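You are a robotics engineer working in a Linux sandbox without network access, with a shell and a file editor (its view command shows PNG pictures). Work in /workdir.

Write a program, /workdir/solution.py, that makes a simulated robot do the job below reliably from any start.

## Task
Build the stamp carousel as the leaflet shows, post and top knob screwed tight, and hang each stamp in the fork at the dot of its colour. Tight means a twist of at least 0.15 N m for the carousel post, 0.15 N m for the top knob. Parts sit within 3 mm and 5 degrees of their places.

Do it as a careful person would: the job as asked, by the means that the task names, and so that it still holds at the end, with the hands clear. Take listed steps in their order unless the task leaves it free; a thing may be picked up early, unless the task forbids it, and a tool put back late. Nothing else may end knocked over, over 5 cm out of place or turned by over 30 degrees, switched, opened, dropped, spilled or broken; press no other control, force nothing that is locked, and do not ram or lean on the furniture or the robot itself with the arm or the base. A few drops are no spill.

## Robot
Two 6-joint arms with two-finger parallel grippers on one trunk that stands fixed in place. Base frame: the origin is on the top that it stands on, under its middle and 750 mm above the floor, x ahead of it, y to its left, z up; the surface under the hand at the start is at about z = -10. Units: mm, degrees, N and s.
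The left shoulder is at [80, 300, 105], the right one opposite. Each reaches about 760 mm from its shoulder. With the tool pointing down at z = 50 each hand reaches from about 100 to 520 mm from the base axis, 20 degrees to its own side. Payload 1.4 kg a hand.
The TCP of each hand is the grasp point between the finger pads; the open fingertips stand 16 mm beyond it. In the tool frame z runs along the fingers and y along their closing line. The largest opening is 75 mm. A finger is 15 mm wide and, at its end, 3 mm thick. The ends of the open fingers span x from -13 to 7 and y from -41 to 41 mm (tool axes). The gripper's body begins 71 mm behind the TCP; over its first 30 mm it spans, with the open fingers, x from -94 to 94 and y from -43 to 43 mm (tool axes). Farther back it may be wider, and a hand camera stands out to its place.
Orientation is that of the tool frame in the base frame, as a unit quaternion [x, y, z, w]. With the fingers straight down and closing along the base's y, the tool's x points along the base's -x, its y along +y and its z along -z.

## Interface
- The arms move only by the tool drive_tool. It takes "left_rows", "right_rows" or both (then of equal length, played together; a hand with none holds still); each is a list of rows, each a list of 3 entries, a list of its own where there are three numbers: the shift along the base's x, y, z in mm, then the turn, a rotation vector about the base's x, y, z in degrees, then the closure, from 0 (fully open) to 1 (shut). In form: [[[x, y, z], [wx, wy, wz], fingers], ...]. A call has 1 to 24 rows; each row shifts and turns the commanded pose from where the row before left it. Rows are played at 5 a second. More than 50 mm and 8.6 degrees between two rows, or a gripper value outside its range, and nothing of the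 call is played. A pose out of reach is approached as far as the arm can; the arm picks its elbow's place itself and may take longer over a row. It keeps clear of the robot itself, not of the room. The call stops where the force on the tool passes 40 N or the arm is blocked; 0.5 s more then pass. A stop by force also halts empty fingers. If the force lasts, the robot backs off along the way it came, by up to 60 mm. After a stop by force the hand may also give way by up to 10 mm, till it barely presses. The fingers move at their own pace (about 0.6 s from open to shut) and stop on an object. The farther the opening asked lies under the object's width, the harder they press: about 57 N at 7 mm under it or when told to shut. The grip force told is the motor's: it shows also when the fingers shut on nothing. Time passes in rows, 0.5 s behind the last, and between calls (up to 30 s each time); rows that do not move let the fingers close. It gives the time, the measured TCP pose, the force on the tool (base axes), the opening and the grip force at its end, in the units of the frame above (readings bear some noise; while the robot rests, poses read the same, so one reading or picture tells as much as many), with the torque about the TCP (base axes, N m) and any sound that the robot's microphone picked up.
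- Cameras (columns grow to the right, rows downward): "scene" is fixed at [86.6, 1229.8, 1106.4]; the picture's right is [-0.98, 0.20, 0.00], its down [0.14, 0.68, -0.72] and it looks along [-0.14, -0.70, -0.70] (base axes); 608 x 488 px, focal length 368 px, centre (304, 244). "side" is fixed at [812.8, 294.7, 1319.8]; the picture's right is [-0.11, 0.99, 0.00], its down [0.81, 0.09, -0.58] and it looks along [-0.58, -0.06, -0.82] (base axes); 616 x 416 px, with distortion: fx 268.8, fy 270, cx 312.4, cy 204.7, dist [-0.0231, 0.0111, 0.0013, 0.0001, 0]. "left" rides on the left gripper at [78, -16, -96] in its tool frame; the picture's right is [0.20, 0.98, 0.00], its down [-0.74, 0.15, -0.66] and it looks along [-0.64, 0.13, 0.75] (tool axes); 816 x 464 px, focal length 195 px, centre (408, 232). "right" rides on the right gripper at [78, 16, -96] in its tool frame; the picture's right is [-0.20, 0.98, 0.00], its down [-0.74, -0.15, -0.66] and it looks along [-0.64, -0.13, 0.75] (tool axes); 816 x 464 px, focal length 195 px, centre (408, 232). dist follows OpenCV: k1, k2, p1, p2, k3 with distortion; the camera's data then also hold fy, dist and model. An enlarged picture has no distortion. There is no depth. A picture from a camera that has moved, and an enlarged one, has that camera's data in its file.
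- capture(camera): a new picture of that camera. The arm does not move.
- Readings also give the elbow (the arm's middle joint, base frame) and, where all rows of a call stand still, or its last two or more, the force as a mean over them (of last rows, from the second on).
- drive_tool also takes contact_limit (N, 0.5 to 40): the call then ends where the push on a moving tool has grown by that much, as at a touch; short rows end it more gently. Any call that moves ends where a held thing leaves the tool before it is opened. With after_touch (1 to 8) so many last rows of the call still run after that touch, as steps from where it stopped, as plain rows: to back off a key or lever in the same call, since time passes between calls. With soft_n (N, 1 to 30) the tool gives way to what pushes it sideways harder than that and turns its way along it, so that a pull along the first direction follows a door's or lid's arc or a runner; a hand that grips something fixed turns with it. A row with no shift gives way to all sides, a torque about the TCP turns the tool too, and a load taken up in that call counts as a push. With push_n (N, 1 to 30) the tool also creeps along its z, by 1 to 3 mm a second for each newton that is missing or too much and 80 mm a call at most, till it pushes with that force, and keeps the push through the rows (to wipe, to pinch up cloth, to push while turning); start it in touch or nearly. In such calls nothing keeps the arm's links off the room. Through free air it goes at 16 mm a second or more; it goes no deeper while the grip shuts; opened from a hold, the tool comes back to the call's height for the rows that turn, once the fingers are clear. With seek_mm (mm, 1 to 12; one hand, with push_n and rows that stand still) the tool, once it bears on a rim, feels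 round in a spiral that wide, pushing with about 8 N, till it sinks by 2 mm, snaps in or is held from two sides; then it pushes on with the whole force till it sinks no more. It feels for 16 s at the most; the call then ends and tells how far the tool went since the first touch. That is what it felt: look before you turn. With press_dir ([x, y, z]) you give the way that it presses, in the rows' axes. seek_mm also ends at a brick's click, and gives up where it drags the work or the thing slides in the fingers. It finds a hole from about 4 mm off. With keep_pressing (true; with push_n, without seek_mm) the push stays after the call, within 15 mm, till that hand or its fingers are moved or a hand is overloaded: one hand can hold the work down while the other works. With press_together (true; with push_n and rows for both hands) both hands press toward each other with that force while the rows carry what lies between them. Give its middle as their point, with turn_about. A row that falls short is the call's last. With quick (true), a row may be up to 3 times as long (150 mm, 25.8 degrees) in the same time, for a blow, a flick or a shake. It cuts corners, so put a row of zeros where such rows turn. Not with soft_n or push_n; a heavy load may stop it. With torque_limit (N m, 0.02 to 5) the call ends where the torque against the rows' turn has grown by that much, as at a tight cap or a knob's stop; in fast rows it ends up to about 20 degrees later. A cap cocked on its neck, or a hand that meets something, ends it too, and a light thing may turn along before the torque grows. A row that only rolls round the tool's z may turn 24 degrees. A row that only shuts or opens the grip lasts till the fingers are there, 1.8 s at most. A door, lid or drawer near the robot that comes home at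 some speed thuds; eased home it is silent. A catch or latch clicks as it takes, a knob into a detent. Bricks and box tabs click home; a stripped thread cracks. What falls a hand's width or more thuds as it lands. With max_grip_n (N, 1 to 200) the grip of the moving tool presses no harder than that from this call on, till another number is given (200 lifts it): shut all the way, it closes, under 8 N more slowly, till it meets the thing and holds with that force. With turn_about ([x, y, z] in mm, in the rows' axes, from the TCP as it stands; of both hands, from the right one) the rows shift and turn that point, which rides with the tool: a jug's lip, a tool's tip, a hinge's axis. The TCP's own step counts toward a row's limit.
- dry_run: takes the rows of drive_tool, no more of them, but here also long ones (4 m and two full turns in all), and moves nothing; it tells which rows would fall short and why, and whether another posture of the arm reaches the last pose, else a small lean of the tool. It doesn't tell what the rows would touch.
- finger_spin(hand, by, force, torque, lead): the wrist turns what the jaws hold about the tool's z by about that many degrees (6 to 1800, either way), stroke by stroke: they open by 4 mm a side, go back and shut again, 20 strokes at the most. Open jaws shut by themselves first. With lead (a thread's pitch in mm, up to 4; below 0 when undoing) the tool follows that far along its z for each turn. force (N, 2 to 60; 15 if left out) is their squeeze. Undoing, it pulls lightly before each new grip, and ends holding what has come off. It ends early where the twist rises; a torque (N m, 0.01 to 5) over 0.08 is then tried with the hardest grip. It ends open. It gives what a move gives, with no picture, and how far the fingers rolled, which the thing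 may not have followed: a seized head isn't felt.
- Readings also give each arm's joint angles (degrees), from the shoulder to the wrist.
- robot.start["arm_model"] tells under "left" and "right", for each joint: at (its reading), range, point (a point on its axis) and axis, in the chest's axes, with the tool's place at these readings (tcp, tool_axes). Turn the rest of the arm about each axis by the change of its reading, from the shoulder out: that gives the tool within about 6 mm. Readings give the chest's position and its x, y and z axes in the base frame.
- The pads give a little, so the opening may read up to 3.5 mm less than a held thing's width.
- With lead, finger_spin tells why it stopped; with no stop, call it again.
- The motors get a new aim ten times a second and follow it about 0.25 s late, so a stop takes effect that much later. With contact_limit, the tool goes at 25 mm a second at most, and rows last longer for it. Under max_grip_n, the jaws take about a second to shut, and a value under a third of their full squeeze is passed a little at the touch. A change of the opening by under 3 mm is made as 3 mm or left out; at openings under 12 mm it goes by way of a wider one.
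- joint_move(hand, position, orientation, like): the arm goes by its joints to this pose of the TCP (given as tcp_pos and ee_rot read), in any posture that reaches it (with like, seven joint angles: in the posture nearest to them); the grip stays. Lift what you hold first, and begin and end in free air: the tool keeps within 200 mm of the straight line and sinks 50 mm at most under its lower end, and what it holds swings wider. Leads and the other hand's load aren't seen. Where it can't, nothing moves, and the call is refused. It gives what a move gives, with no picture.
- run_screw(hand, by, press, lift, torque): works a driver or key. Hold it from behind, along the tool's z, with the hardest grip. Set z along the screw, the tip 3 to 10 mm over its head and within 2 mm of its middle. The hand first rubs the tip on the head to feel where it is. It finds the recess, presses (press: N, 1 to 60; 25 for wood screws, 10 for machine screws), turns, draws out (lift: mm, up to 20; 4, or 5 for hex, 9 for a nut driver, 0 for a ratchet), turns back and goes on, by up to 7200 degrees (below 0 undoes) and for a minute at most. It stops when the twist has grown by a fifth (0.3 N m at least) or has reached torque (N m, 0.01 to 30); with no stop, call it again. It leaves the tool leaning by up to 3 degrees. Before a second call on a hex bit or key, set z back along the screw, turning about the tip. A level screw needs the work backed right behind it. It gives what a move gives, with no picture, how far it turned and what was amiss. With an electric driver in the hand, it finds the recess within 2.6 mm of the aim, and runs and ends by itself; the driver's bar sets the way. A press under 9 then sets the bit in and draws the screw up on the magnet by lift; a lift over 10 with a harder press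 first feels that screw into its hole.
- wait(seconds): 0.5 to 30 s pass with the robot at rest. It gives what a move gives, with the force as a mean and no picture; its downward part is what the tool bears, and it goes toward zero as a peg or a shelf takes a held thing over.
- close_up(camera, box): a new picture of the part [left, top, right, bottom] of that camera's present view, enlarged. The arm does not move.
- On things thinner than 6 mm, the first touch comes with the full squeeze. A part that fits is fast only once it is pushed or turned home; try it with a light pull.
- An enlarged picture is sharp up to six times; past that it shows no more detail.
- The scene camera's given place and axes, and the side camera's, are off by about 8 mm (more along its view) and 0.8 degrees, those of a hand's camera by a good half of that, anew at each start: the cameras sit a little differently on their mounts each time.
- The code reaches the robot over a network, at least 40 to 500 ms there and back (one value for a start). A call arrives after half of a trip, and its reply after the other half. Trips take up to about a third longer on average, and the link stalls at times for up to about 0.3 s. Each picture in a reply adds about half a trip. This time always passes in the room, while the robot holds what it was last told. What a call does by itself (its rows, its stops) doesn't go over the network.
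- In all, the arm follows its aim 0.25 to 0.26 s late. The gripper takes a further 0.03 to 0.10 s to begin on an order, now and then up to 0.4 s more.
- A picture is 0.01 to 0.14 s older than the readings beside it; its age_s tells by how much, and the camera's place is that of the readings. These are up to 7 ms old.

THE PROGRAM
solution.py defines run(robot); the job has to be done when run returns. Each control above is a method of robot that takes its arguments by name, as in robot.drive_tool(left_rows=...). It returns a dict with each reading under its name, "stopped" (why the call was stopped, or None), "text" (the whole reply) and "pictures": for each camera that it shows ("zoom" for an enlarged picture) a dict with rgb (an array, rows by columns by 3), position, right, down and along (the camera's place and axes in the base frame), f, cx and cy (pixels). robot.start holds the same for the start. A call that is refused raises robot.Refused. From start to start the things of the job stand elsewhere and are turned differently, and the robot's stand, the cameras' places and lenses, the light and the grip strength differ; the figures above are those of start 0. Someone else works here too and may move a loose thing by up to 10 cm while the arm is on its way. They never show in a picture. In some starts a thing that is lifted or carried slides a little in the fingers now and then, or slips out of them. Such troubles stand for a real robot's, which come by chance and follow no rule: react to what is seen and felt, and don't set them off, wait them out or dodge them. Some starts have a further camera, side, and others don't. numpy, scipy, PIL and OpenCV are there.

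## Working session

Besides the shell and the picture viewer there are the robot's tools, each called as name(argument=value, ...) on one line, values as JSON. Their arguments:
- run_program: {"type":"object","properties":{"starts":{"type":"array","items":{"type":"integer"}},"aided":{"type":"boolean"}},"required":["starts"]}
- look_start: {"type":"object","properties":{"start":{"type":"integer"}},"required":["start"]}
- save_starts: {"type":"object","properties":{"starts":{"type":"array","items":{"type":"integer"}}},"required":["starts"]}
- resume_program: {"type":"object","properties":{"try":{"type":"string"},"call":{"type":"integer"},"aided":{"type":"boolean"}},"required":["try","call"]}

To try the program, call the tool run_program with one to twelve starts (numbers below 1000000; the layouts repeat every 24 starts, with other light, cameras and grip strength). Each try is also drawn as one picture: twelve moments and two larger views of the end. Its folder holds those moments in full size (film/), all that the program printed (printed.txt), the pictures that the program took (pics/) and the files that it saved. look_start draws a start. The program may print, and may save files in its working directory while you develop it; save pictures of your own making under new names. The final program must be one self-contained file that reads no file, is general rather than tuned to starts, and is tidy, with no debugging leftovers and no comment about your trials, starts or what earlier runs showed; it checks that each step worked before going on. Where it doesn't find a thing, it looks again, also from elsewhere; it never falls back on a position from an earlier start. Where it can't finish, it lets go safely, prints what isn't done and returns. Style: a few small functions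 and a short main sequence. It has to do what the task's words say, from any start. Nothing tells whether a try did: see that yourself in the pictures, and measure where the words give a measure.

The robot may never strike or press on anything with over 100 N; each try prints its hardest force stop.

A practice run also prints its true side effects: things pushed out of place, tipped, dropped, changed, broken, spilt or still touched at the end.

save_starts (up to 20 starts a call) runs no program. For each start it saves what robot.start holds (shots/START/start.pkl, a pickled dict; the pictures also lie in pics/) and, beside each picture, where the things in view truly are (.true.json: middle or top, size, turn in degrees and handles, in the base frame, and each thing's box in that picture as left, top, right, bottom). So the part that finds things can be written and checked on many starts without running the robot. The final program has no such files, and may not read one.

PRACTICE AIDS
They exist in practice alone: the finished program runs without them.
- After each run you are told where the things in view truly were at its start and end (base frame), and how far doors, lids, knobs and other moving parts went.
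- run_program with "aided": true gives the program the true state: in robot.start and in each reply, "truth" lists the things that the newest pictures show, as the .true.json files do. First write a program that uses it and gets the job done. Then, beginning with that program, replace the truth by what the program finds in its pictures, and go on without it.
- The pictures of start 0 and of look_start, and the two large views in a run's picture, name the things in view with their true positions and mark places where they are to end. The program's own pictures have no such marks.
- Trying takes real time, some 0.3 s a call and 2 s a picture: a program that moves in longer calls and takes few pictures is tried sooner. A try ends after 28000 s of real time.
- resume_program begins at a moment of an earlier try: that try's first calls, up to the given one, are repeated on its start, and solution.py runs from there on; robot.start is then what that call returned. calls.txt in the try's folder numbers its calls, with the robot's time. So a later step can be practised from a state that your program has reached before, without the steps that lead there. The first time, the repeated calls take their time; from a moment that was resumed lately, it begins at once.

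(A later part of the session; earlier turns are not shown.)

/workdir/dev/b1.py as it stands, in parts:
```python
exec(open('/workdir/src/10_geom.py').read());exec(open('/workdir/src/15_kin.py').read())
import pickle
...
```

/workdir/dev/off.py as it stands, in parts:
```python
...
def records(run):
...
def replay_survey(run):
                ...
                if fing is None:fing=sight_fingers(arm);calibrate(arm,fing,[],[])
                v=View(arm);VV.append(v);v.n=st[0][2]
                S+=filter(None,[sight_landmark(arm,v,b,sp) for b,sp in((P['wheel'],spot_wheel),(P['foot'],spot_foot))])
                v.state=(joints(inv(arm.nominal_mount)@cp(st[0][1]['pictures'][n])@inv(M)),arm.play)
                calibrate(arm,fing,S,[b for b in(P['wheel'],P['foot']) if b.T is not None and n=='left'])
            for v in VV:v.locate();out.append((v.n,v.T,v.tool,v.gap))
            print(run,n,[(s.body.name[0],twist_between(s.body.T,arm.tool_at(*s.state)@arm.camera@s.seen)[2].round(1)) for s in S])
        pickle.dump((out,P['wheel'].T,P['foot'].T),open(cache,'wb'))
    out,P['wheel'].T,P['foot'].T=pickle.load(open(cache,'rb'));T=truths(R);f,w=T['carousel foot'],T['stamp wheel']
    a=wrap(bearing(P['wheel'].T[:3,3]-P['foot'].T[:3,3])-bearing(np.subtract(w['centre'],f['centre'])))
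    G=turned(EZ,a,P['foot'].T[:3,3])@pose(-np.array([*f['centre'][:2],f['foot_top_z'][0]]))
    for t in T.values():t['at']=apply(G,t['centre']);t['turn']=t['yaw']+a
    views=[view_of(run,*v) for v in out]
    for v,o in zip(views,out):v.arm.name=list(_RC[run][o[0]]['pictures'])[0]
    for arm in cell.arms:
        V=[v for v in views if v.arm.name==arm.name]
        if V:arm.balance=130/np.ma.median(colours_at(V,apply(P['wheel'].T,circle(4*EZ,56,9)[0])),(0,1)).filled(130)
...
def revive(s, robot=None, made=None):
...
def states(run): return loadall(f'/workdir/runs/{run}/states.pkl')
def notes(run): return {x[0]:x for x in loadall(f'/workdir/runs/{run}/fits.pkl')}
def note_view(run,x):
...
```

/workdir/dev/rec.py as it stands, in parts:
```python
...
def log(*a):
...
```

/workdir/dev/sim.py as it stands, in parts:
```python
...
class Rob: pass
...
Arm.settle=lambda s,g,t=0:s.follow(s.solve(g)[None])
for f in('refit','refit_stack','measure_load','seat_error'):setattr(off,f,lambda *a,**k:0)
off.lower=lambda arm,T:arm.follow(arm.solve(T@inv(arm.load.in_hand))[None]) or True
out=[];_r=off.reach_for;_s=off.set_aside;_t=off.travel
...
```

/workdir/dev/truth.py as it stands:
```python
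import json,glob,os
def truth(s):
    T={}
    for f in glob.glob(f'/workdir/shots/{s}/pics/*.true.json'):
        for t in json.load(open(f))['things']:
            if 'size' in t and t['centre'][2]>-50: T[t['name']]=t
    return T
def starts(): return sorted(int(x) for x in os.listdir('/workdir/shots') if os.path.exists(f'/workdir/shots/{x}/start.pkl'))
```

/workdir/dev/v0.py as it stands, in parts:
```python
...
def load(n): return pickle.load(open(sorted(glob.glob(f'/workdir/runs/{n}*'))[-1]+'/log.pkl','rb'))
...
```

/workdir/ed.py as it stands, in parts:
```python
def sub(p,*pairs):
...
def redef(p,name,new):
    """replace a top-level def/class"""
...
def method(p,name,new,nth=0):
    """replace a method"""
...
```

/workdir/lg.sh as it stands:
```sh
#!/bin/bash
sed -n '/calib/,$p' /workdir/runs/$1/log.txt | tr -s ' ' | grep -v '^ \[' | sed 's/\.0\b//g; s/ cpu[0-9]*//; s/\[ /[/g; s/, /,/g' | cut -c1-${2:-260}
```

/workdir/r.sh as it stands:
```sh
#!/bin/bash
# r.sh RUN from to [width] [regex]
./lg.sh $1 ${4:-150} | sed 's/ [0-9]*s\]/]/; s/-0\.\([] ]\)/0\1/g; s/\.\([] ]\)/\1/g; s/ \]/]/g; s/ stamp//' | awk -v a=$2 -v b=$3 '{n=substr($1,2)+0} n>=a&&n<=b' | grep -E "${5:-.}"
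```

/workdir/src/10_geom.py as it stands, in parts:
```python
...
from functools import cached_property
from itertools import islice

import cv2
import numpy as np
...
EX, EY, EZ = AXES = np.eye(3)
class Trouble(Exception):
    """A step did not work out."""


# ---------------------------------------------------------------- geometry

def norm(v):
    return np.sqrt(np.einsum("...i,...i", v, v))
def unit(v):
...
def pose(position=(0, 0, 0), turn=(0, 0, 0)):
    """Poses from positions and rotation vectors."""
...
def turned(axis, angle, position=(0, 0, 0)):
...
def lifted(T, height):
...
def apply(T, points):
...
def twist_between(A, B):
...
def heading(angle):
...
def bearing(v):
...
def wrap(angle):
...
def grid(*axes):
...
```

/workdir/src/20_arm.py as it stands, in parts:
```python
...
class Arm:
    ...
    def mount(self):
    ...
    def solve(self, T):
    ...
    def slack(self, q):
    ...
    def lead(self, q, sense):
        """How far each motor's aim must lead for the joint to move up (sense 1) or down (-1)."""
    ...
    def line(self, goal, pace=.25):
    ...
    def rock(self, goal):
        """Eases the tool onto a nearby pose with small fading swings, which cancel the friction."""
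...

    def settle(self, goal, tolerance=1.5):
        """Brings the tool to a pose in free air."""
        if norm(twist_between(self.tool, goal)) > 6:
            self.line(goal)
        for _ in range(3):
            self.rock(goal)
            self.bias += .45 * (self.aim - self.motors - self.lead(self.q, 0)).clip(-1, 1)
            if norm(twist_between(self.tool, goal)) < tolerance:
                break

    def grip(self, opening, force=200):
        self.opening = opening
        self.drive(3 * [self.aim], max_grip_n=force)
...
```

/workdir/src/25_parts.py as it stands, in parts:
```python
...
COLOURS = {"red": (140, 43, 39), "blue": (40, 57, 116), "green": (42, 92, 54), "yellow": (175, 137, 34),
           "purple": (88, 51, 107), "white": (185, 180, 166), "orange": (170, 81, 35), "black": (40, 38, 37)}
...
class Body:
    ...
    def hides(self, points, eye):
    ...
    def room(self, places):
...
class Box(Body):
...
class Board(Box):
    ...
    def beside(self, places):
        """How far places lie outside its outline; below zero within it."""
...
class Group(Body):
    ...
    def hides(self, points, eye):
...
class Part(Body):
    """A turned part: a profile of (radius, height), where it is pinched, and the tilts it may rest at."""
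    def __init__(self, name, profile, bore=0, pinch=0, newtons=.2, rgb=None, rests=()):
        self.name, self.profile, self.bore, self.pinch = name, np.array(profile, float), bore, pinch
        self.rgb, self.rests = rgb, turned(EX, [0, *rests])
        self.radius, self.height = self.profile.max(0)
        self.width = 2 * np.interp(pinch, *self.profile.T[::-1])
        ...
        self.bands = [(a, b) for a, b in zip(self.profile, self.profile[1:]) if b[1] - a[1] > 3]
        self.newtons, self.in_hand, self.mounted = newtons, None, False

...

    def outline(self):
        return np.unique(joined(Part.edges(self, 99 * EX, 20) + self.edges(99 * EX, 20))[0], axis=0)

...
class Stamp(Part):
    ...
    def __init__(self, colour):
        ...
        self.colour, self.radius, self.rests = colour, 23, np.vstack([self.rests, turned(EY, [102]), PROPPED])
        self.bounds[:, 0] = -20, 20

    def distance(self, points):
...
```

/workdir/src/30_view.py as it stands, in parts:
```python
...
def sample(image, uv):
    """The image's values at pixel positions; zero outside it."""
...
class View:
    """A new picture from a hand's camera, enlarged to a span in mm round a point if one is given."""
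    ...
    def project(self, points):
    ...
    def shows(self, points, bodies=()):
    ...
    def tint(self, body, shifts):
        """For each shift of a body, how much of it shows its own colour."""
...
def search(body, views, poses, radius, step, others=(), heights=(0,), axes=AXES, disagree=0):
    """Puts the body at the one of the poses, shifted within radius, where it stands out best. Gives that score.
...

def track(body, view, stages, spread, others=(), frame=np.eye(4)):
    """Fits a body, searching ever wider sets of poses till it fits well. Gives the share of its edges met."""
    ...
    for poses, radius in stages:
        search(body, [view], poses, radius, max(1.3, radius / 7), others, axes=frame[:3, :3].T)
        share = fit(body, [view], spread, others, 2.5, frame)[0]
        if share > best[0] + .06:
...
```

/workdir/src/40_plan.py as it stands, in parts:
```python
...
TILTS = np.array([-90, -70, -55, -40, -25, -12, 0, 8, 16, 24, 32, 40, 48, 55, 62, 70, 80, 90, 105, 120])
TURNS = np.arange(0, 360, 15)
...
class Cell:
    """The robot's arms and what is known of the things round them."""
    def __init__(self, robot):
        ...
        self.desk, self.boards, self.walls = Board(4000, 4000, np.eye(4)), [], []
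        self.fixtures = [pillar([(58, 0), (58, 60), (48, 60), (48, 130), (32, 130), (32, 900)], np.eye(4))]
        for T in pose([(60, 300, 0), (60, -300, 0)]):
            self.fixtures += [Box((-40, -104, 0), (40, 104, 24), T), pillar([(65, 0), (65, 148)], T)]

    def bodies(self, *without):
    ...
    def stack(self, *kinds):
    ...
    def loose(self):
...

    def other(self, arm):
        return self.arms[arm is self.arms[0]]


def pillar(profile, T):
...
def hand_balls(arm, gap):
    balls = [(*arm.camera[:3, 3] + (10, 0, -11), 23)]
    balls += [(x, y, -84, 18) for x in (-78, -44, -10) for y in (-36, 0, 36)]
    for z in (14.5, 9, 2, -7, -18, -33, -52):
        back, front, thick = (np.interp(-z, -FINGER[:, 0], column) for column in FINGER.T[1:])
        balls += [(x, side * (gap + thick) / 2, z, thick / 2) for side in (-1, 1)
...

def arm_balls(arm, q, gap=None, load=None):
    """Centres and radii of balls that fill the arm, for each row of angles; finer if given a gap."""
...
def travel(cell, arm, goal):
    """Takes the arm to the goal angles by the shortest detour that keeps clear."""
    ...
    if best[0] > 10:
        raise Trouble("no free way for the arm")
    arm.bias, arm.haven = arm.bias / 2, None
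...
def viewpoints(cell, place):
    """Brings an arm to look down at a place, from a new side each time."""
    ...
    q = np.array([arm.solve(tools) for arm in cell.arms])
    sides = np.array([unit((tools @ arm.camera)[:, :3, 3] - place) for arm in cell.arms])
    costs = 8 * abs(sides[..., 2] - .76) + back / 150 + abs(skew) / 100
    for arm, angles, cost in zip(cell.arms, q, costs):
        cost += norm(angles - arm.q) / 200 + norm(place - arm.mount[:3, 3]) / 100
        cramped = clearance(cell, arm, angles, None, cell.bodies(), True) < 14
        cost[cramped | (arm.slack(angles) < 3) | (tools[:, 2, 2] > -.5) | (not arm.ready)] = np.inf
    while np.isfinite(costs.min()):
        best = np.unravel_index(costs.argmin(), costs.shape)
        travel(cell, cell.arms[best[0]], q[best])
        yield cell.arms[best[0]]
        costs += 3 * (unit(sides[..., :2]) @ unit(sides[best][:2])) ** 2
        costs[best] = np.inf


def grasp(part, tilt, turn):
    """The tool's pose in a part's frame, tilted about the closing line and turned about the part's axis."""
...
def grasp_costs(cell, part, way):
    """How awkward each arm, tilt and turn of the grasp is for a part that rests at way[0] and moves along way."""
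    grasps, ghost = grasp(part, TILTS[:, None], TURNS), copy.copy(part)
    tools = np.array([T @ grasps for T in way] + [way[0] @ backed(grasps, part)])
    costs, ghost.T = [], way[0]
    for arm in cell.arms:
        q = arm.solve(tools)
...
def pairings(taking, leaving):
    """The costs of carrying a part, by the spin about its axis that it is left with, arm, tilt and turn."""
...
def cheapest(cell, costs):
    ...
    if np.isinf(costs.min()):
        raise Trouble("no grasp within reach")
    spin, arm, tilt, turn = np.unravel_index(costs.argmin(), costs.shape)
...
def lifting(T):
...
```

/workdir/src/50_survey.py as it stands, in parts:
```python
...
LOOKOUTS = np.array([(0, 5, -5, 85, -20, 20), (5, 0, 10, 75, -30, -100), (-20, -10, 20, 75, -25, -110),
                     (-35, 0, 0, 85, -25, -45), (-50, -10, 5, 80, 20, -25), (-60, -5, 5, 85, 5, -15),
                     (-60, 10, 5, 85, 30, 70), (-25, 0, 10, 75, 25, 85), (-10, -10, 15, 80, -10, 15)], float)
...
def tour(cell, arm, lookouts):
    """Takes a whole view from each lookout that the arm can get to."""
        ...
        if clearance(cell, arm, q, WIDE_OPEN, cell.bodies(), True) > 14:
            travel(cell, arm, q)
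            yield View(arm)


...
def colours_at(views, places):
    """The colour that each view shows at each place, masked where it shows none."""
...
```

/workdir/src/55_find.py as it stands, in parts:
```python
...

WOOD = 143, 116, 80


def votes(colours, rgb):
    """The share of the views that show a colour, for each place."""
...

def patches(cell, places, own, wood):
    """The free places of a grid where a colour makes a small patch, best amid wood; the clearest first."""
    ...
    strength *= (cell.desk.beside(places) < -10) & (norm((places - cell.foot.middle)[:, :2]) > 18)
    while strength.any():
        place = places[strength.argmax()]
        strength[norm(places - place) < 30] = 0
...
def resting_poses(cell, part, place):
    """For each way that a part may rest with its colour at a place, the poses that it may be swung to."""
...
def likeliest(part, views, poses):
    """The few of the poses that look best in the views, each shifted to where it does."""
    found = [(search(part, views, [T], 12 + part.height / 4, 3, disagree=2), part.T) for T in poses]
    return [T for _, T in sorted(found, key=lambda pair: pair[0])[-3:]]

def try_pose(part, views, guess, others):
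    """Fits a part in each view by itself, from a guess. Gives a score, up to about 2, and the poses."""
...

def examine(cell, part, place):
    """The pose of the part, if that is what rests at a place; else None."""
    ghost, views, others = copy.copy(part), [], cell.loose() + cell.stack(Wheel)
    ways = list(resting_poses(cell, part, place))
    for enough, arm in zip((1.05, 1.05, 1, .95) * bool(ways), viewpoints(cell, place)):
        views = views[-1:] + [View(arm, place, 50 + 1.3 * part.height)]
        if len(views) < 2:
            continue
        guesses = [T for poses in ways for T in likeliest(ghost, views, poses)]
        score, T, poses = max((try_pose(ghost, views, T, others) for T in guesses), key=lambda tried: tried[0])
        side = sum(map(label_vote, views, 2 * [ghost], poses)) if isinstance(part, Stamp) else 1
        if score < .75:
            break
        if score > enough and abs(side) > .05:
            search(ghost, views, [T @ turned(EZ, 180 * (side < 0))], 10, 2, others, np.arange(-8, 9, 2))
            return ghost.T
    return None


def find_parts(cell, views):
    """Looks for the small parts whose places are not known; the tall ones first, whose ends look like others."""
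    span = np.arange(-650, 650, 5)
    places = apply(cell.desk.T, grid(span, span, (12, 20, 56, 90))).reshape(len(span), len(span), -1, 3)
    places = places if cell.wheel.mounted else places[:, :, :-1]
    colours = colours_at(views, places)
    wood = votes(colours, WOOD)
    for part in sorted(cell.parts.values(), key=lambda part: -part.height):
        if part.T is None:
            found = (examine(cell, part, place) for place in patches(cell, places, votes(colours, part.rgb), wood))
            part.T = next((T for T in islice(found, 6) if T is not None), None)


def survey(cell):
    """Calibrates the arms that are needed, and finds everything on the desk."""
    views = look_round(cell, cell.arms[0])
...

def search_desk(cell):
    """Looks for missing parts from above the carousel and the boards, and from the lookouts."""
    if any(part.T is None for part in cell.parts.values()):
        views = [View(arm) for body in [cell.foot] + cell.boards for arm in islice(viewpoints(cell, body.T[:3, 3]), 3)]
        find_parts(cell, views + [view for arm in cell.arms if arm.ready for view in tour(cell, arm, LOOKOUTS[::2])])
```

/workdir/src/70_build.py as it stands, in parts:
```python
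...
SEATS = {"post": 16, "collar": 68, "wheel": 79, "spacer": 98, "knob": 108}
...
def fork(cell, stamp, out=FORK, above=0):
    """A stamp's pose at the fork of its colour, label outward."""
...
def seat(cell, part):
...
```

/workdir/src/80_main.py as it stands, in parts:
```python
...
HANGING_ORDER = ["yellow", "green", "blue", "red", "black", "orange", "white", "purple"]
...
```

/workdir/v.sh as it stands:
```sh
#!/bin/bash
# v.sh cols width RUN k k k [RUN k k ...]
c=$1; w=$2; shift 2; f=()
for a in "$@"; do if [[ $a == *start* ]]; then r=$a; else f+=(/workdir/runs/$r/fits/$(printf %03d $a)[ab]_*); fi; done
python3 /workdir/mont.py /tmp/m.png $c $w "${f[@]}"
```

```bash
cd /workdir/dev && cat > k10.py <<'E'
from off import *
import re,off
from sim import Rob
from scipy.optimize import minimize
O=pickle.load(open('../runs/027_start0/out.pkl','rb'))
rob=Rob();rob.start=pickle.load(open('/workdir/shots/0/start.pkl','rb'));cell=Cell(rob)
for a in cell.arms:a.calibration[:]=0
hb=off.hand_balls
off.hand_balls=lambda arm,gap:np.vstack([hb(arm,gap),[(x,s*(gap/2+20),-70,13) for x in(-85,-58,-30,-3) for s in(-1,1)]])
D=[[],[]]
for i,(name,T,away,text) in enumerate(O):
    arm=cell.arms[name=='right'];m=re.search(r"short: row 22 \(row 22: the arm would meet the robot's body; short by ([\d.]+)",text)
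    if not m and 'every' not in text:continue
    q=arm.solve(pose(away*(float(m[1]) if m else 0))@T);c,r=arm_balls(arm,q,39)
    if name=='right':c=c*(1,-1,1)
    D[i%3==0].append((c[6:],r[6:],bool(m)))
def mast(p):return [pillar([(p[0],0),(p[0],p[1])],np.eye(4)),pillar([(p[2],0),(p[2],900)],turned(EY,p[4],(p[3],0,0)))]
def base(p):T=pose((60,300,0));return [Box((-p[0],-p[1],0),(p[0],p[1],p[2]),T),pillar([(p[3],0),(p[3],p[4])],T)]
for d,mk,p0 in((D[0],mast,[58,80,32,0,-10]),(D[1],base,[50,115,70,60,150])):
    c,r,h=(np.array(x) for x in zip(*d))
    def res(p):
        e=np.min([b.room(c)-r for b in mk(p)],0).min(1);return np.where(h,e,np.minimum(e,0))
    s=least_squares(res,p0,loss='soft_l1',f_scale=3,diff_step=.01);e=res(s.x)
    print(s.x.round(1),np.percentile(e[h],[0,5,25,50,75,95,100]).round(),e[~h].min().round())
    K=np.min([b.room(c)-r for b in mk(s.x)],0).argmin(1)
    print(*[f'{e[i]:.0f}:b{K[i]+6}{c[i,K[i]].round().astype(int)}' for i in np.argsort(-e)[:10]])
E
python3 k10.py; cd ..; python3 - <<'E'
import cv2,numpy as np,glob,json
ims=[]
for s in (0,1,3,5,8,12,13,16):
    f=f'shots/{s}/pics/000_scene.png';im=cv2.imread(f);j=json.load(open(f[:-4]+'.json'));v=np.array([0,0,300])-j['position'];R=np.array([j['right'],j['down'],j['along']]);w=R@v
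    u=j['f']*w[:2]/w[2]+(j['cx'],j['cy']);ims.append(cv2.resize(cv2.getRectSubPix(im,(200,260),tuple(map(float,u))),None,fx=2,fy=2))
cv2.imwrite('/tmp/m.png',np.vstack([np.hstack(ims[:4]),np.hstack(ims[4:])]))
E
```

```text
[ 56.   89.9  26.7  22.1 -15.9] [-19. -13.  -4.   0.   6.  11.  31.] -31.0
31:b10[-93  43 166] 26:b18[-93  30 168] 16:b7[-48  88 228] 12:b7[  4  66 255] 12:b7[-50  82 321] 12:b53[72 -9 94] 11:b7[-42  83 247] 11:b28[ 43 -13 102] 11:b83[ 33  -2 145] 11:b83[ 15  31 169]
[ 46.5 119.   65.6  72.3 144.5] [-27. -12.  -4.   0.   6.  11.  21.] -27.0
21:b11[ 46 297 189] 18:b64[-16 239 154] 14:b11[ 97 324 181] 11:b24[107 431  57] 11:b28[143 287  71] 10:b24[131 256  73] 9:b11[ 50 272 177] 9:b28[  5 388  72] 9:b28[134 337  62] 9:b83[144 257 120]
```

View /tmp/m.png

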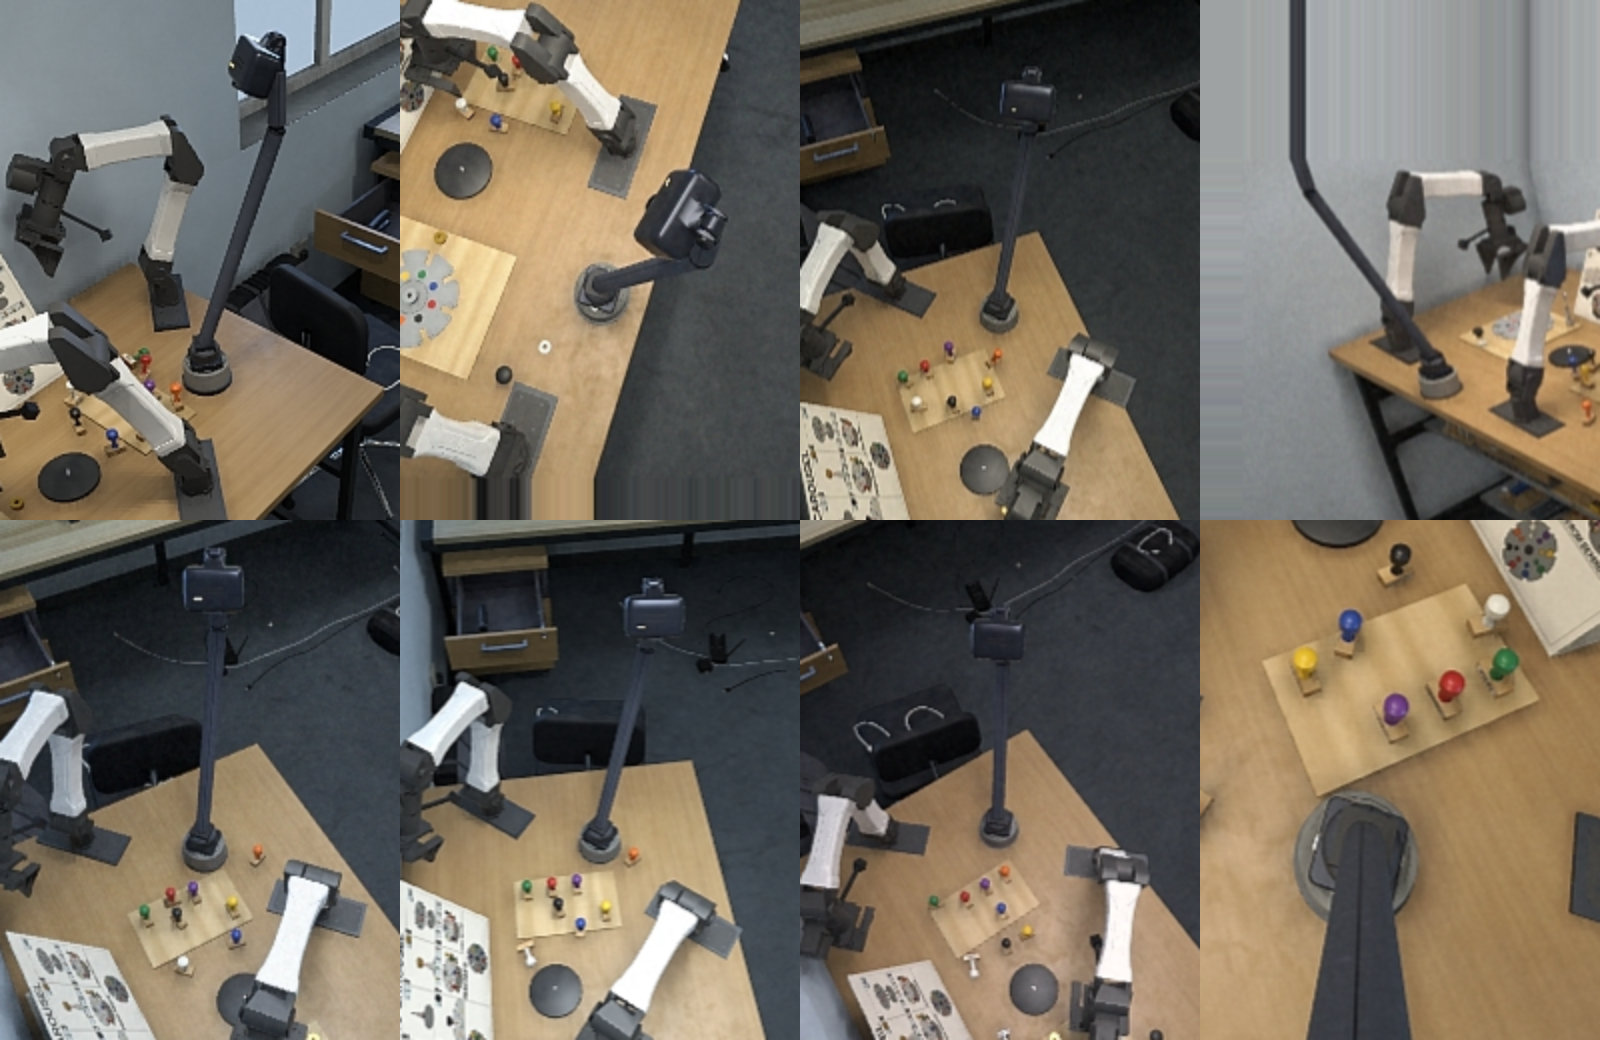

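```bash
cd /workdir && cp -r src src_bak25
python3 - <<'E'
from ed import *
sub('src/40_plan.py','''        self.fixtures = [pillar([(58, 0), (58, 60), (48, 60), (48, 130), (32, 130), (32, 900)], np.eye(4))]
        for T in pose([(60, 300, 0), (60, -300, 0)]):
            self.fixtures += [Box((-40, -104, 0), (40, 104, 24), T), pillar([(65, 0), (65, 148)], T)]
''','''        self.fixtures = [pillar([(60, 0), (60, 100)], np.eye(4)),
                         pillar([(34, 0), (34, 150), (50, 150), (50, 800)], turned(EY, -18, 85 * EZ))]
        for T in pose([(60, 300, 0), (60, -300, 0)]):
            self.fixtures += [Box((-48, -120, 0), (48, 120, 76), T), pillar([(74, 0), (74, 152), (55, 152), (55, 175)], T)]
''','''    balls += [(x, y, -84, 18) for x in (-78, -44, -10) for y in (-36, 0, 36)]
''','''    balls += [(x, y, -84, 18) for x in (-78, -44, -10) for y in (-36, 0, 36)]
    balls += [(x, side * (gap / 2 + 20), -70, 13) for x in (-85, -58, -30, -5) for side in (-1, 1)]
''')
E
./r.sh 025_start3 270 420 200 'BEGIN|DONE|TROU|examine collar|grasp' | head -30; cd dev; cat > k11.py <<'E'
from off import *
import off
run='025_start3';st=[s for s in states(run) if s[1]==('install','collar')][0];cell=revive(st[2]);p=cell.parts['collar'];arm=cell.arms[0]
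print(p.T,cell.foot.T[:3,3],[b.beside(p.T[:3,3]) for b in cell.boards],[b.T[:3,3] for b in cell.boards])
c=grasp_costs(cell,p,lifting(p.T));print('taking',np.isfinite(c).sum(),c.min())
l=grasp_costs(cell,p,cell.foot.T@lifted(np.eye(4),[68,140]));print('leaving',np.isfinite(l).sum(),l.min(),pairings(c,l).min())
G=grasp(p,TILTS[:,None],TURNS);q=arm.solve(p.T@G);ok=arm.slack(q)>0;c,r=arm_balls(arm,q[ok],36)
for b in cell.bodies(p):
    d=((b.room(c)-r)*b.leeway).min(1)
    if (d<1.5).any():print(getattr(b,'name',type(b).__name__),(d<1.5).mean().round(2),d.max().round(1))
E
python3 k11.py
```

```text
[342] DONE install post:[395,155,61] y-118 t0
[342] BEGIN install collar
[342] TROUBLE no grasp within reach ['run','attempt','install','stack_on','fetch','set_aside','cheapest']
[342] BEGIN recover collar
[388] examine collar [472 240 12] off 6 FOUND err [-1 -1 -4] y0 t0 lean 0 votes []
[388] #77 examine collar 1.91 at [474.9 242.8 0] lean 0.2 moved [0 0 0 0 0 0] err [-3 0 -1] y0 t0
[388] #78 examine collar 1.91 at [475.1 239.5 -1.6] lean 0.2 moved [0 0 0 0 0 0] err [-3 -3 -2] y0 t0
[388] DONE recover collar:[455,247,0] y-110 t0
[388] BEGIN install collar
[388] TROUBLE no grasp within reach ['run','attempt','install','stack_on','fetch','set_aside','cheapest']
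[388] BEGIN recover collar
[[  1.     0.    -0.   478.29]
 [ -0.     1.     0.01 240.99]
 [  0.    -0.01   1.    -3.45]
 [  0.     0.     0.     1.  ]] [416.82 151.61  -1.76] [np.float64(16.765542677478663), np.float64(259.8522598954876)] [array([615.8 , 291.73,   8.3 ]), array([270.54, -21.05,   8.43])]
taking 0 inf
leaving 84 6.824295647095681 inf
foot 0.19 43.0
post 0.23 79.9
Board 0.63 51.6
Board 1.0 -5.4
```

```bash
cd /workdir && cat > dev/k12.py <<'E'
import re,sys,glob,collections
T=collections.defaultdict(list);F=collections.defaultdict(list)
for d in [d for a in sys.argv[1:] for d in sorted(glob.glob(f'/workdir/runs/{a}*'))]:
    cur=None
    for l in open(d+'/log.txt'):
        if m:=re.search(r'\] examine (\w+).*? off ([\d.]+|None)',l):cur=[];(T if m[2]!='None' and float(m[2])<40 else F)[m[1]].append(cur)
        elif m:=re.search(r'tried ([\d.]+)/(\d+)',l):cur.append((float(m[1]),int(m[2])))
for k in T:
    t=sorted(max(c) for c in T[k] if c);f=sorted((max(c) for c in F[k] if c),reverse=True)
    print(k,len(t),*[f'{a}/{b}' for a,b in t[:5]],'| false',len(f),*[f'{a}/{b}' for a,b in f[:6]])
E
python3 dev/k12.py 024 025; ./r.sh 025_start0 790 1010 160 'TROU|examine black \[|BEGIN' | head -24
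```

```text
post 21 0.8/0 0.8/0 1.07/0 1.07/92 1.12/0 | false 11 0.66/99 0.57/98 0.57/91 0.51/98 0.5/92 0.47/0
red 16 1.06/18 1.34/1 1.35/1 1.35/1 1.35/19 | false 0
blue 16 1.14/15 1.29/15 1.37/1 1.42/1 1.42/1 | false 0
green 18 1.33/86 1.35/88 1.36/90 1.37/87 1.38/1 | false 0
yellow 17 1.34/1 1.35/1 1.41/1 1.43/1 1.48/1 | false 0
purple 16 1.18/94 1.28/16 1.38/91 1.4/0 1.42/0 | false 0
white 17 1.06/88 1.16/22 1.23/91 1.26/89 1.3/1 | false 8 0.6/92 0.58/1 0.53/80 0.52/0 0.51/82 0.46/0
orange 19 1.14/85 1.2/21 1.2/85 1.38/20 1.42/0 | false 0
black 16 1.27/0 1.27/76 1.33/1 1.37/1 1.39/0 | false 50 0.99/102 0.98/101 0.95/72 0.95/1 0.92/70 0.92/19
knob 16 1.39/1 1.4/0 1.47/1 1.48/1 1.52/1 | false 0
collar 21 1.76/30 1.78/30 1.88/0 1.89/0 1.9/0 | false 0
spacer 16 1.8/0 1.8/1 1.81/0 1.84/0 1.9/1 | false 0
[827] BEGIN install blue
[854] BEGIN install red
[890] BEGIN recover black
[933] examine black [529 106 20] off 203 no votes [0.14,0.48,0.5,0.11]
[933] examine black [59 212 56] off 279 no votes []
[935] TROUBLE no free way for the arm ['attempt','recover','search_desk','find_parts','examine','viewpoints','travel']
[935] BEGIN recover black
[976] examine black [529 106 20] off 203 no votes [0.31,-0,-0,-0.24,-0.34,-0.06]
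[976] examine black [60 219 56] off 280 no votes []
[981] TROUBLE no free way for the arm ['attempt','recover','search_desk','find_parts','examine','viewpoints','travel']
[981] BEGIN recover black
```

```bash
cd /workdir && python3 - <<'E'
from ed import *
# ---- arm
method('src/20_arm.py','settle','''    def settle(self, goal, tolerance=1.5):
        """Brings the tool to a pose in free air."""
        if norm(twist_between(self.tool, goal)) > 6:
            self.line(goal)
        misses = []
        while not misses or misses[-1] > tolerance + (len(misses) / 5) ** 2:
            if len(misses) > 2 and min(misses[-3:]) > 8:
                raise Trouble("the hand is blocked")
            self.rock(goal)
            self.bias += (self.aim - self.motors - self.lead(self.q, 0)).clip(-1, 1) / (2.2 + len(misses))
            misses.append(norm(twist_between(self.tool, goal)))
''')
# ---- parts
sub('src/25_parts.py','self.newtons, self.in_hand, self.mounted = newtons, None, False','self.newtons, self.in_hand, self.lost_at, self.mounted = newtons, None, None, False',
'''    def outline(self):
        return np.unique''','''    def lose(self):
        if self.T is not None:
            self.T, self.lost_at, self.mounted = None, self.middle * (1, 1, 0), False

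    def outline(self):
        return np.unique''',
'''        self.bounds[:, 0] = -20, 20
''','''        self.bounds[:, 0], self.head = (-20, 20), Part(self.name, handle[3:], rgb=self.rgb)
''')
# ---- view
sub('src/30_view.py','''        search(body, [view], poses, radius, max(1.3, radius / 7), others, axes=frame[:3, :3].T)
''','''        search(body, [view], poses, radius, max(1.3, radius / 7), others, heights, frame[:3, :3].T)
''','def track(body, view, stages, spread, others=(), frame=np.eye(4)):','def track(body, view, stages, spread, others=(), frame=np.eye(4), heights=(0,)):')
# ---- plan
sub('src/10_geom.py','''    """A step did not work out."""
''','''    """A step did not work out."""


class NoWay(Trouble):
    """A move was not begun, since it could not be planned."""
''')
sub('src/40_plan.py','raise Trouble("no free way for the arm")','raise NoWay("no free way for the arm")','raise Trouble("no grasp within reach")','raise NoWay("no grasp within reach")',
'''    sides = np.array([unit((tools @ arm.camera)[:, :3, 3] - place) for arm in cell.arms])
    costs = 8 * abs(sides[..., 2] - .76) + back / 150 + abs(skew) / 100
    for arm, angles, cost in zip(cell.arms, q, costs):
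        cost += norm(angles - arm.q) / 200 + norm(place - arm.mount[:3, 3]) / 100
''','''    eyes = np.array([(tools @ arm.camera)[:, :3, 3] for arm in cell.arms])
    sides, screens = unit(eyes - place), [body for body in cell.bodies() if not isinstance(body, Board)]
    costs = 8 * abs(sides[..., 2] - .76) + back / 150 + abs(skew) / 100
    for arm, angles, eye, cost in zip(cell.arms, q, eyes, costs):
        cost += norm(angles - arm.q) / 200 + norm(place - arm.mount[:3, 3]) / 100
        for near in place + 15 * heading(TURNS[::6]):
            cost += 2 * np.any([body.hides(eye, near) for body in screens], 0)
''','''    while np.isfinite(costs.min()):
        best = np.unravel_index(costs.argmin(), costs.shape)
        travel(cell, cell.arms[best[0]], q[best])
        yield cell.arms[best[0]]
        costs += 3 * (unit(sides[..., :2]) @ unit(sides[best][:2])) ** 2
        costs[best] = np.inf
''','''    for _ in range(min(12, np.isfinite(costs).sum())):
        best = np.unravel_index(costs.argmin(), costs.shape)
        with suppress(NoWay):
            travel(cell, cell.arms[best[0]], q[best])
            yield cell.arms[best[0]]
        costs += 3 * (unit(sides[..., :2]) @ unit(sides[best][:2])) ** 2
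        costs[best] = np.inf
''','''    grasps, ghost = grasp(part, TILTS[:, None], TURNS), copy.copy(part)
''','''    grasps, ghost = grasp(part, TILTS[:, None], TURNS), copy.copy(part)
    sunk = -min(0, *(top.room(apply(way[0], part.outline())).min() for top in cell.boards + [cell.desk]))
    way = lifted(way, sunk)
''')
sub('src/50_survey.py','''            travel(cell, arm, q)
            yield View(arm)
''','''            with suppress(NoWay):
                travel(cell, arm, q)
                yield View(arm)
''')
redef('src/50_survey.py','colours_at','''def colours_at(views, places, screens=()):
    """The colour that each view shows at each place, masked where it shows none."""
    pixels = [view.project(places) for view in views]
    hidden = np.array([sample(view.free, uv) < 2 for view, uv in zip(views, pixels)])
    for view, mask in zip(views, hidden):
        for body in screens:
            mask[~mask] = body.hides(places[~mask], view.eye)
    return np.ma.array([sample(view.image, uv) for view, uv in zip(views, pixels)], mask=np.stack(3 * [hidden], -1))
''')
# ---- find
sub('src/55_find.py','def patches(cell, places, own, wood):','def patches(cell, places, own, wood, lost_at):',
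'''    while strength.any():
''','''    if lost_at is not None:
        strength *= np.exp(-norm(places - lost_at) / 200)
    while strength.any():
''')
redef('src/55_find.py','examine','''def examine(cell, part, place):
    """Looks at a place from several sides. Gives how well the part fits what rests there, and in which pose."""
    ghost, views, others = copy.copy(part), [], cell.loose() + cell.stack(Wheel, Stamp)
    ways, best = list(resting_poses(cell, part, place)), (0, None)
    for arm in islice(viewpoints(cell, place), 4 * bool(ways)):
        views = views[-1:] + [View(arm, place, 50 + 1.3 * part.height)]
        if len(views) < 2:
            continue
        guesses = [T for poses in ways for T in likeliest(ghost, views, poses)]
        score, T, poses = max((try_pose(ghost, views, T, others) for T in guesses), key=itemgetter(0))
        side = sum(map(label_vote, views, 2 * [ghost], poses)) if isinstance(part, Stamp) else 1
        search(ghost, views, [T @ turned(EZ, 180 * (side < 0))], 10, 2, others, np.arange(-8, 9, 2))
        best = max(best, (score if abs(side) > .05 else min(score, CERTAIN), ghost.T), key=itemgetter(0))
        if not .75 < best[0] <= CERTAIN:
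            break
    return best
''')
redef('src/55_find.py','find_parts','''def find_parts(cell, views):
    """Looks for the small parts whose places are not known; the tall ones first, whose ends look like others."""
    spans = [np.arange(low, high, 5) for low, high in cell.desk.bounds.T[:2].clip(-650, 650)]
    places = apply(cell.desk.T, grid(*spans, (12, 20, 56, 90))).reshape(*map(len, spans), -1, 3)
    places = places if cell.wheel.mounted else places[:, :, :-1]
    colours = colours_at(views, places, cell.stack(Wheel))
    wood = votes(colours, WOOD)
    for part in sorted(cell.missing(), key=lambda part: -part.height):
        best = (.95 if np.ptp(part.rgb) > 40 else 1.04), None
        for place in islice(patches(cell, places, votes(colours, part.rgb), wood, part.lost_at), 6):
            best = max(best, examine(cell, part, place), key=itemgetter(0))
            if best[0] > CERTAIN:
                break
        part.T = best[1]
''')
redef('src/55_find.py','search_desk','''def search_desk(cell):
    """Looks for missing parts round where they were lost, the carousel and the boards, and from the lookouts."""
    if cell.missing():
        places = [part.lost_at for part in cell.missing() if part.lost_at is not None]
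        places += [body.T[:3, 3] for body in [cell.foot] + cell.boards]
        views = [View(arm) for place in places for arm in islice(viewpoints(cell, place), 3)]
        find_parts(cell, views + [view for arm in cell.arms if arm.ready for view in tour(cell, arm, LOOKOUTS[::2])])
''')
sub('src/55_find.py','WOOD = 143, 116, 80\n','WOOD = 143, 116, 80\nCERTAIN = 1.15\n','key=lambda pair: pair[0]','key=itemgetter(0)')
sub('src/10_geom.py','from itertools import islice\n','from itertools import islice\nfrom operator import itemgetter\n')
sub('src/40_plan.py','''    def other(self, arm):''','''    def missing(self):
        return [part for part in self.parts.values() if part.T is None]

    def other(self, arm):''')
E
cat ed.py | head -40; cat dev/simall.sh
```

```text
def sub(p,*pairs):
    p='/workdir/'+p;s=open(p).read()
    for a,b in zip(pairs[::2],pairs[1::2]):
        assert s.count(a)==1,(p,a,s.count(a));s=s.replace(a,b)
    open(p,'w').write(s)
def redef(p,name,new):
    """replace a top-level def/class"""
    import re
    p='/workdir/'+p;s=open(p).read();m=re.search(r'^(def|class) '+name+r'\b.*?(?=^\S|\Z)',s,re.S|re.M);assert m,name
    open(p,'w').write(s[:m.start()]+(new.strip('\n')+'\n\n\n' if new.strip() else '')+s[m.end():])
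def method(p,name,new,nth=0):
    """replace a method"""
    import re
    p='/workdir/'+p;s=open(p).read();m=list(re.finditer(r'^    def '+name+r'\b.*?\n(?=\n    \S|\n\n|\n*\Z)',s,re.S|re.M))[nth]
    open(p,'w').write(s[:m.start()]+(new.strip('\n')+'\n'+s[m.end():] if new.strip() else s[m.end()+1:]))
a=("$@"); h=$((${#a[@]}/2)); export OMP_NUM_THREADS=1 OPENBLAS_NUM_THREADS=1
(python3 sim.py ${a[@]:0:$h} > /tmp/a.txt 2>&1 &  python3 sim.py ${a[@]:$h} >/tmp/b.txt 2>&1; wait); cat /tmp/a.txt /tmp/b.txt | sed -E 's/ [a-z@]+:([LR](0|8|16|24|32|-12))?( |$)/ /g; s/ [a-z@]+:([LR](0|8|16|24|32|-12))?( |$)/ /g; s/ [a-z@]+:([LR](0|8|16|24|32|-12))?( |$)/ /g;s/ [a-z@]+:([LR](0|8|16|24|32|-12))?( |$)/ /g;s/ [a-z@]+:([LR](0|8|16|24|32|-12))?( |$)/ /g'
```

```bash
cd /workdir/dev && cat > k13.py <<'E'
"""presence scores at the seats"""
from off import *
import collections
order=[*SEATS,*(c+' stamp' for c in HANGING_ORDER)];P=collections.defaultdict(list);Ng=collections.defaultdict(list)
def pres(cell,part,v,others):
    b=getattr(part,'head',part);place=seat(cell,part)
    if v.shows(apply(place,b.core)).mean()<.9:return
    poses=[place]+([fork(cell,part,80)] if b is not part else [])
    sh=track(b,v,[(poses,6)],(3,3,.3,.3,.3,.1),others);T=b.T
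    return round(sh+search(b,[v],[T],0,1,others),2),round(sh,2),round(float(v.tint(b,np.zeros((1,3)))[0]),2),round(norm(T[:3,3]-place[:3,3]),1)
for run in sys.argv[1:]:
    N=notes(run);S=states(run)
    for k,x in N.items():
        if x[5]!='seat_error':continue
        name=x[1][0][0];v=note_view(run,x);cell=revive([s for s in S if s[0]>=v.n-1 or s is S[-1]][0][2]);i=order.index(name)
        for n,T in x[4]:cell.parts[n].T=T
        others=[cell.parts[n] for n,T in x[4]]
        if r:=pres(cell,cell.parts[name],v,[o for o in others if not(isinstance(o,Wheel) and 'stamp' in name)]):P[name].append((*r,run[9:],k))
        w=note_view(run,N[k-1])
        for m in (order[max(i+1,5):] if i>=4 else order[i+1:i+2]):
            if m!='wheel' and (r:=pres(cell,cell.parts[m],w if i>=4 else v,[o for o in others+[cell.parts[name]] if not(isinstance(o,Wheel) and 'stamp' in m) and o.T is not None])):Ng[m].append((*r,run[9:],k-1))
        for m in order[5:i]:
            if cell.parts[m].mounted and (r:=pres(cell,cell.parts[m],w,[o for o in others if o.name!=m and not isinstance(o,Wheel)])):P[m].append((*r,run[9:],k-1))
f=lambda L:' '.join('/'.join(map(str,x)) for x in L)
for n in order:print(n[:6],len(P[n]),f(sorted(P[n])[:4]),'|',len(Ng[n]),f(sorted(Ng[n])[::-1][:3]))
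E
time python3 k13.py 025_start{5,8,12,13,19}
```

```text
post 5 1.38/0.63/0.38/0.9/19/70 1.48/0.69/0.48/0.7/8/57 1.48/0.75/0.25/1.0/12/56 1.51/0.72/0.41/0.7/5/64 | 0 
collar 5 1.75/0.78/0.57/0.5/5/73 1.75/0.8/0.49/0.9/12/65 1.78/0.78/0.62/0.6/13/63 1.79/0.77/0.57/1.0/19/85 | 5 0.6/0.27/0.01/6.3/8/56 0.54/0.25/0.0/6.6/5/63 0.54/0.22/0.01/6.8/19/69
wheel 0  | 0 
spacer 5 1.39/0.79/0.14/0.7/19/103 1.41/0.84/0.21/0.4/5/98 1.47/0.88/0.2/0.9/13/80 1.51/0.88/0.21/0.7/12/86 | 0 
knob 5 1.5/0.59/0.42/0.6/13/90 1.54/0.66/0.4/0.8/12/96 1.55/0.52/0.73/1.1/5/108 1.59/0.56/0.75/1.2/19/113 | 5 0.77/0.31/0.39/6.2/19/102 0.68/0.26/0.5/3.5/12/85 0.56/0.18/0.37/3.3/5/97
yellow 31 1.21/0.48/0.5/2.5/5/195 1.24/0.5/0.56/0.3/13/175 1.32/0.5/0.49/1.3/13/149 1.35/0.57/0.44/0.8/19/138 | 2 0.35/0.19/0.04/13.7/13/89 0.29/0.15/0.07/14.5/12/95
green  31 1.23/0.41/0.52/1.0/19/151 1.27/0.56/0.25/0.8/12/142 1.39/0.49/0.67/1.9/19/162 1.41/0.56/0.39/1.0/12/130 | 10 0.52/0.24/0.0/15.0/5/126 0.48/0.25/0.0/11.5/19/127 0.44/0.22/0.0/15.8/12/95
blue s 27 1.35/0.5/0.62/3.7/19/189 1.41/0.48/0.62/3.6/19/216 1.45/0.55/0.69/3.5/19/173 1.45/0.59/0.63/3.3/19/162 | 13 0.5/0.29/0.01/10.5/8/120 0.49/0.27/0.0/10.6/13/89 0.46/0.23/0.0/10.7/5/147
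red st 22 0.58/0.33/0.01/7.0/8/194 1.13/0.5/0.34/1.2/19/216 1.25/0.47/0.55/1.0/19/173 1.31/0.53/0.64/0.7/19/189 | 15 0.48/0.26/0.01/10.4/13/138 0.47/0.24/0.01/11.3/19/151 0.46/0.26/0.01/12.9/12/142
black  16 0.99/0.33/0.83/10.3/12/205 1.23/0.35/0.84/0.6/5/206 1.38/0.34/0.87/0.2/19/202 1.38/0.54/0.73/1.2/12/194 | 12 0.56/0.29/0.15/5.8/8/144 0.52/0.2/0.2/5.8/19/162 0.52/0.2/0.09/6.6/19/127
orange 13 1.2/0.52/0.36/1.3/13/221 1.4/0.59/0.55/0.2/19/229 1.46/0.59/0.63/1.2/12/194 1.46/0.67/0.18/0.3/8/180 | 20 0.61/0.42/0.0/16.8/8/120 0.51/0.26/0.01/6.5/8/159 0.5/0.29/0.04/4.4/8/131
white  10 0.99/0.46/0.52/0.6/12/205 1.47/0.56/0.79/3.1/19/206 1.47/0.71/0.53/0.7/8/209 1.52/0.66/0.4/2.7/19/203 | 21 0.93/0.34/0.79/15.7/13/89 0.85/0.27/0.63/14.5/19/127 0.75/0.27/0.47/5.3/12/179
purple 5 1.49/0.67/0.45/1.6/19/230 1.59/0.66/0.47/0.6/5/218 1.59/0.74/0.33/0.5/12/206 1.63/0.71/0.57/1.8/8/210 | 26 0.59/0.38/0.0/5.3/13/175 0.58/0.33/0.0/7.3/13/89 0.55/0.32/0.0/11.0/19/189
real	0m9.983s
user	0m9.906s
sys	0m0.177s
```

```bash
cd /workdir && ./v.sh 2 816 025_start19 189 229 025_start8 194 025_start12 205; cd dev; python3 - <<'E'
from off import *
for run in ('025_start19','025_start5','025_start13'):
  R=records(run);T={}
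  for n,name,kw,r in R:
    for t in r.get('truth') or []:
        if 'centre' in t:T[t['name']]=t
  W=T['stamp wheel']
  print(run,W['tilt'],*[f"{k[:3]} r{norm(np.subtract(t['centre'],W['centre'])[:2]):.1f} a{wrap(bearing(np.subtract(t['centre'],W['centre']))-W['yaw']+90-45*list(COLOURS).index(k.split()[0])):.0f} z{t['centre'][2]-W['centre'][2]:.0f} t{t['tilt']};" for k,t in T.items() if k.endswith('stamp')])
E
```

```text
025_start19 0 red r67.9 a-0 z-17 t0; blu r70.0 a0 z-17 t0; gre r69.1 a0 z-17 t0; yel r68.6 a0 z-17 t0; pur r70.1 a0 z-17 t0; whi r68.6 a0 z-17 t0; ora r67.9 a-0 z-17 t0; bla r68.1 a1 z-17 t0;
025_start5 0 red r67.4 a-0 z-17 t0; blu r68.9 a0 z-17 t0; gre r66.9 a0 z-17 t0; yel r69.6 a-1 z-17 t0; pur r68.3 a0 z-17 t0; whi r67.7 a-0 z-17 t0; ora r66.9 a0 z-17 t0; bla r66.7 a-0 z-17 t0;
025_start13 0 red r69.1 a1 z-17 t0; blu r67.6 a0 z-17 t0; gre r69.6 a0 z-17 t0; yel r67.6 a0 z-17 t0; pur r67.4 a-0 z-17 t0; whi r67.6 a0 z-17 t0; ora r67.8 a1 z-17 t0; bla r68.2 a2 z-17 t0;
```

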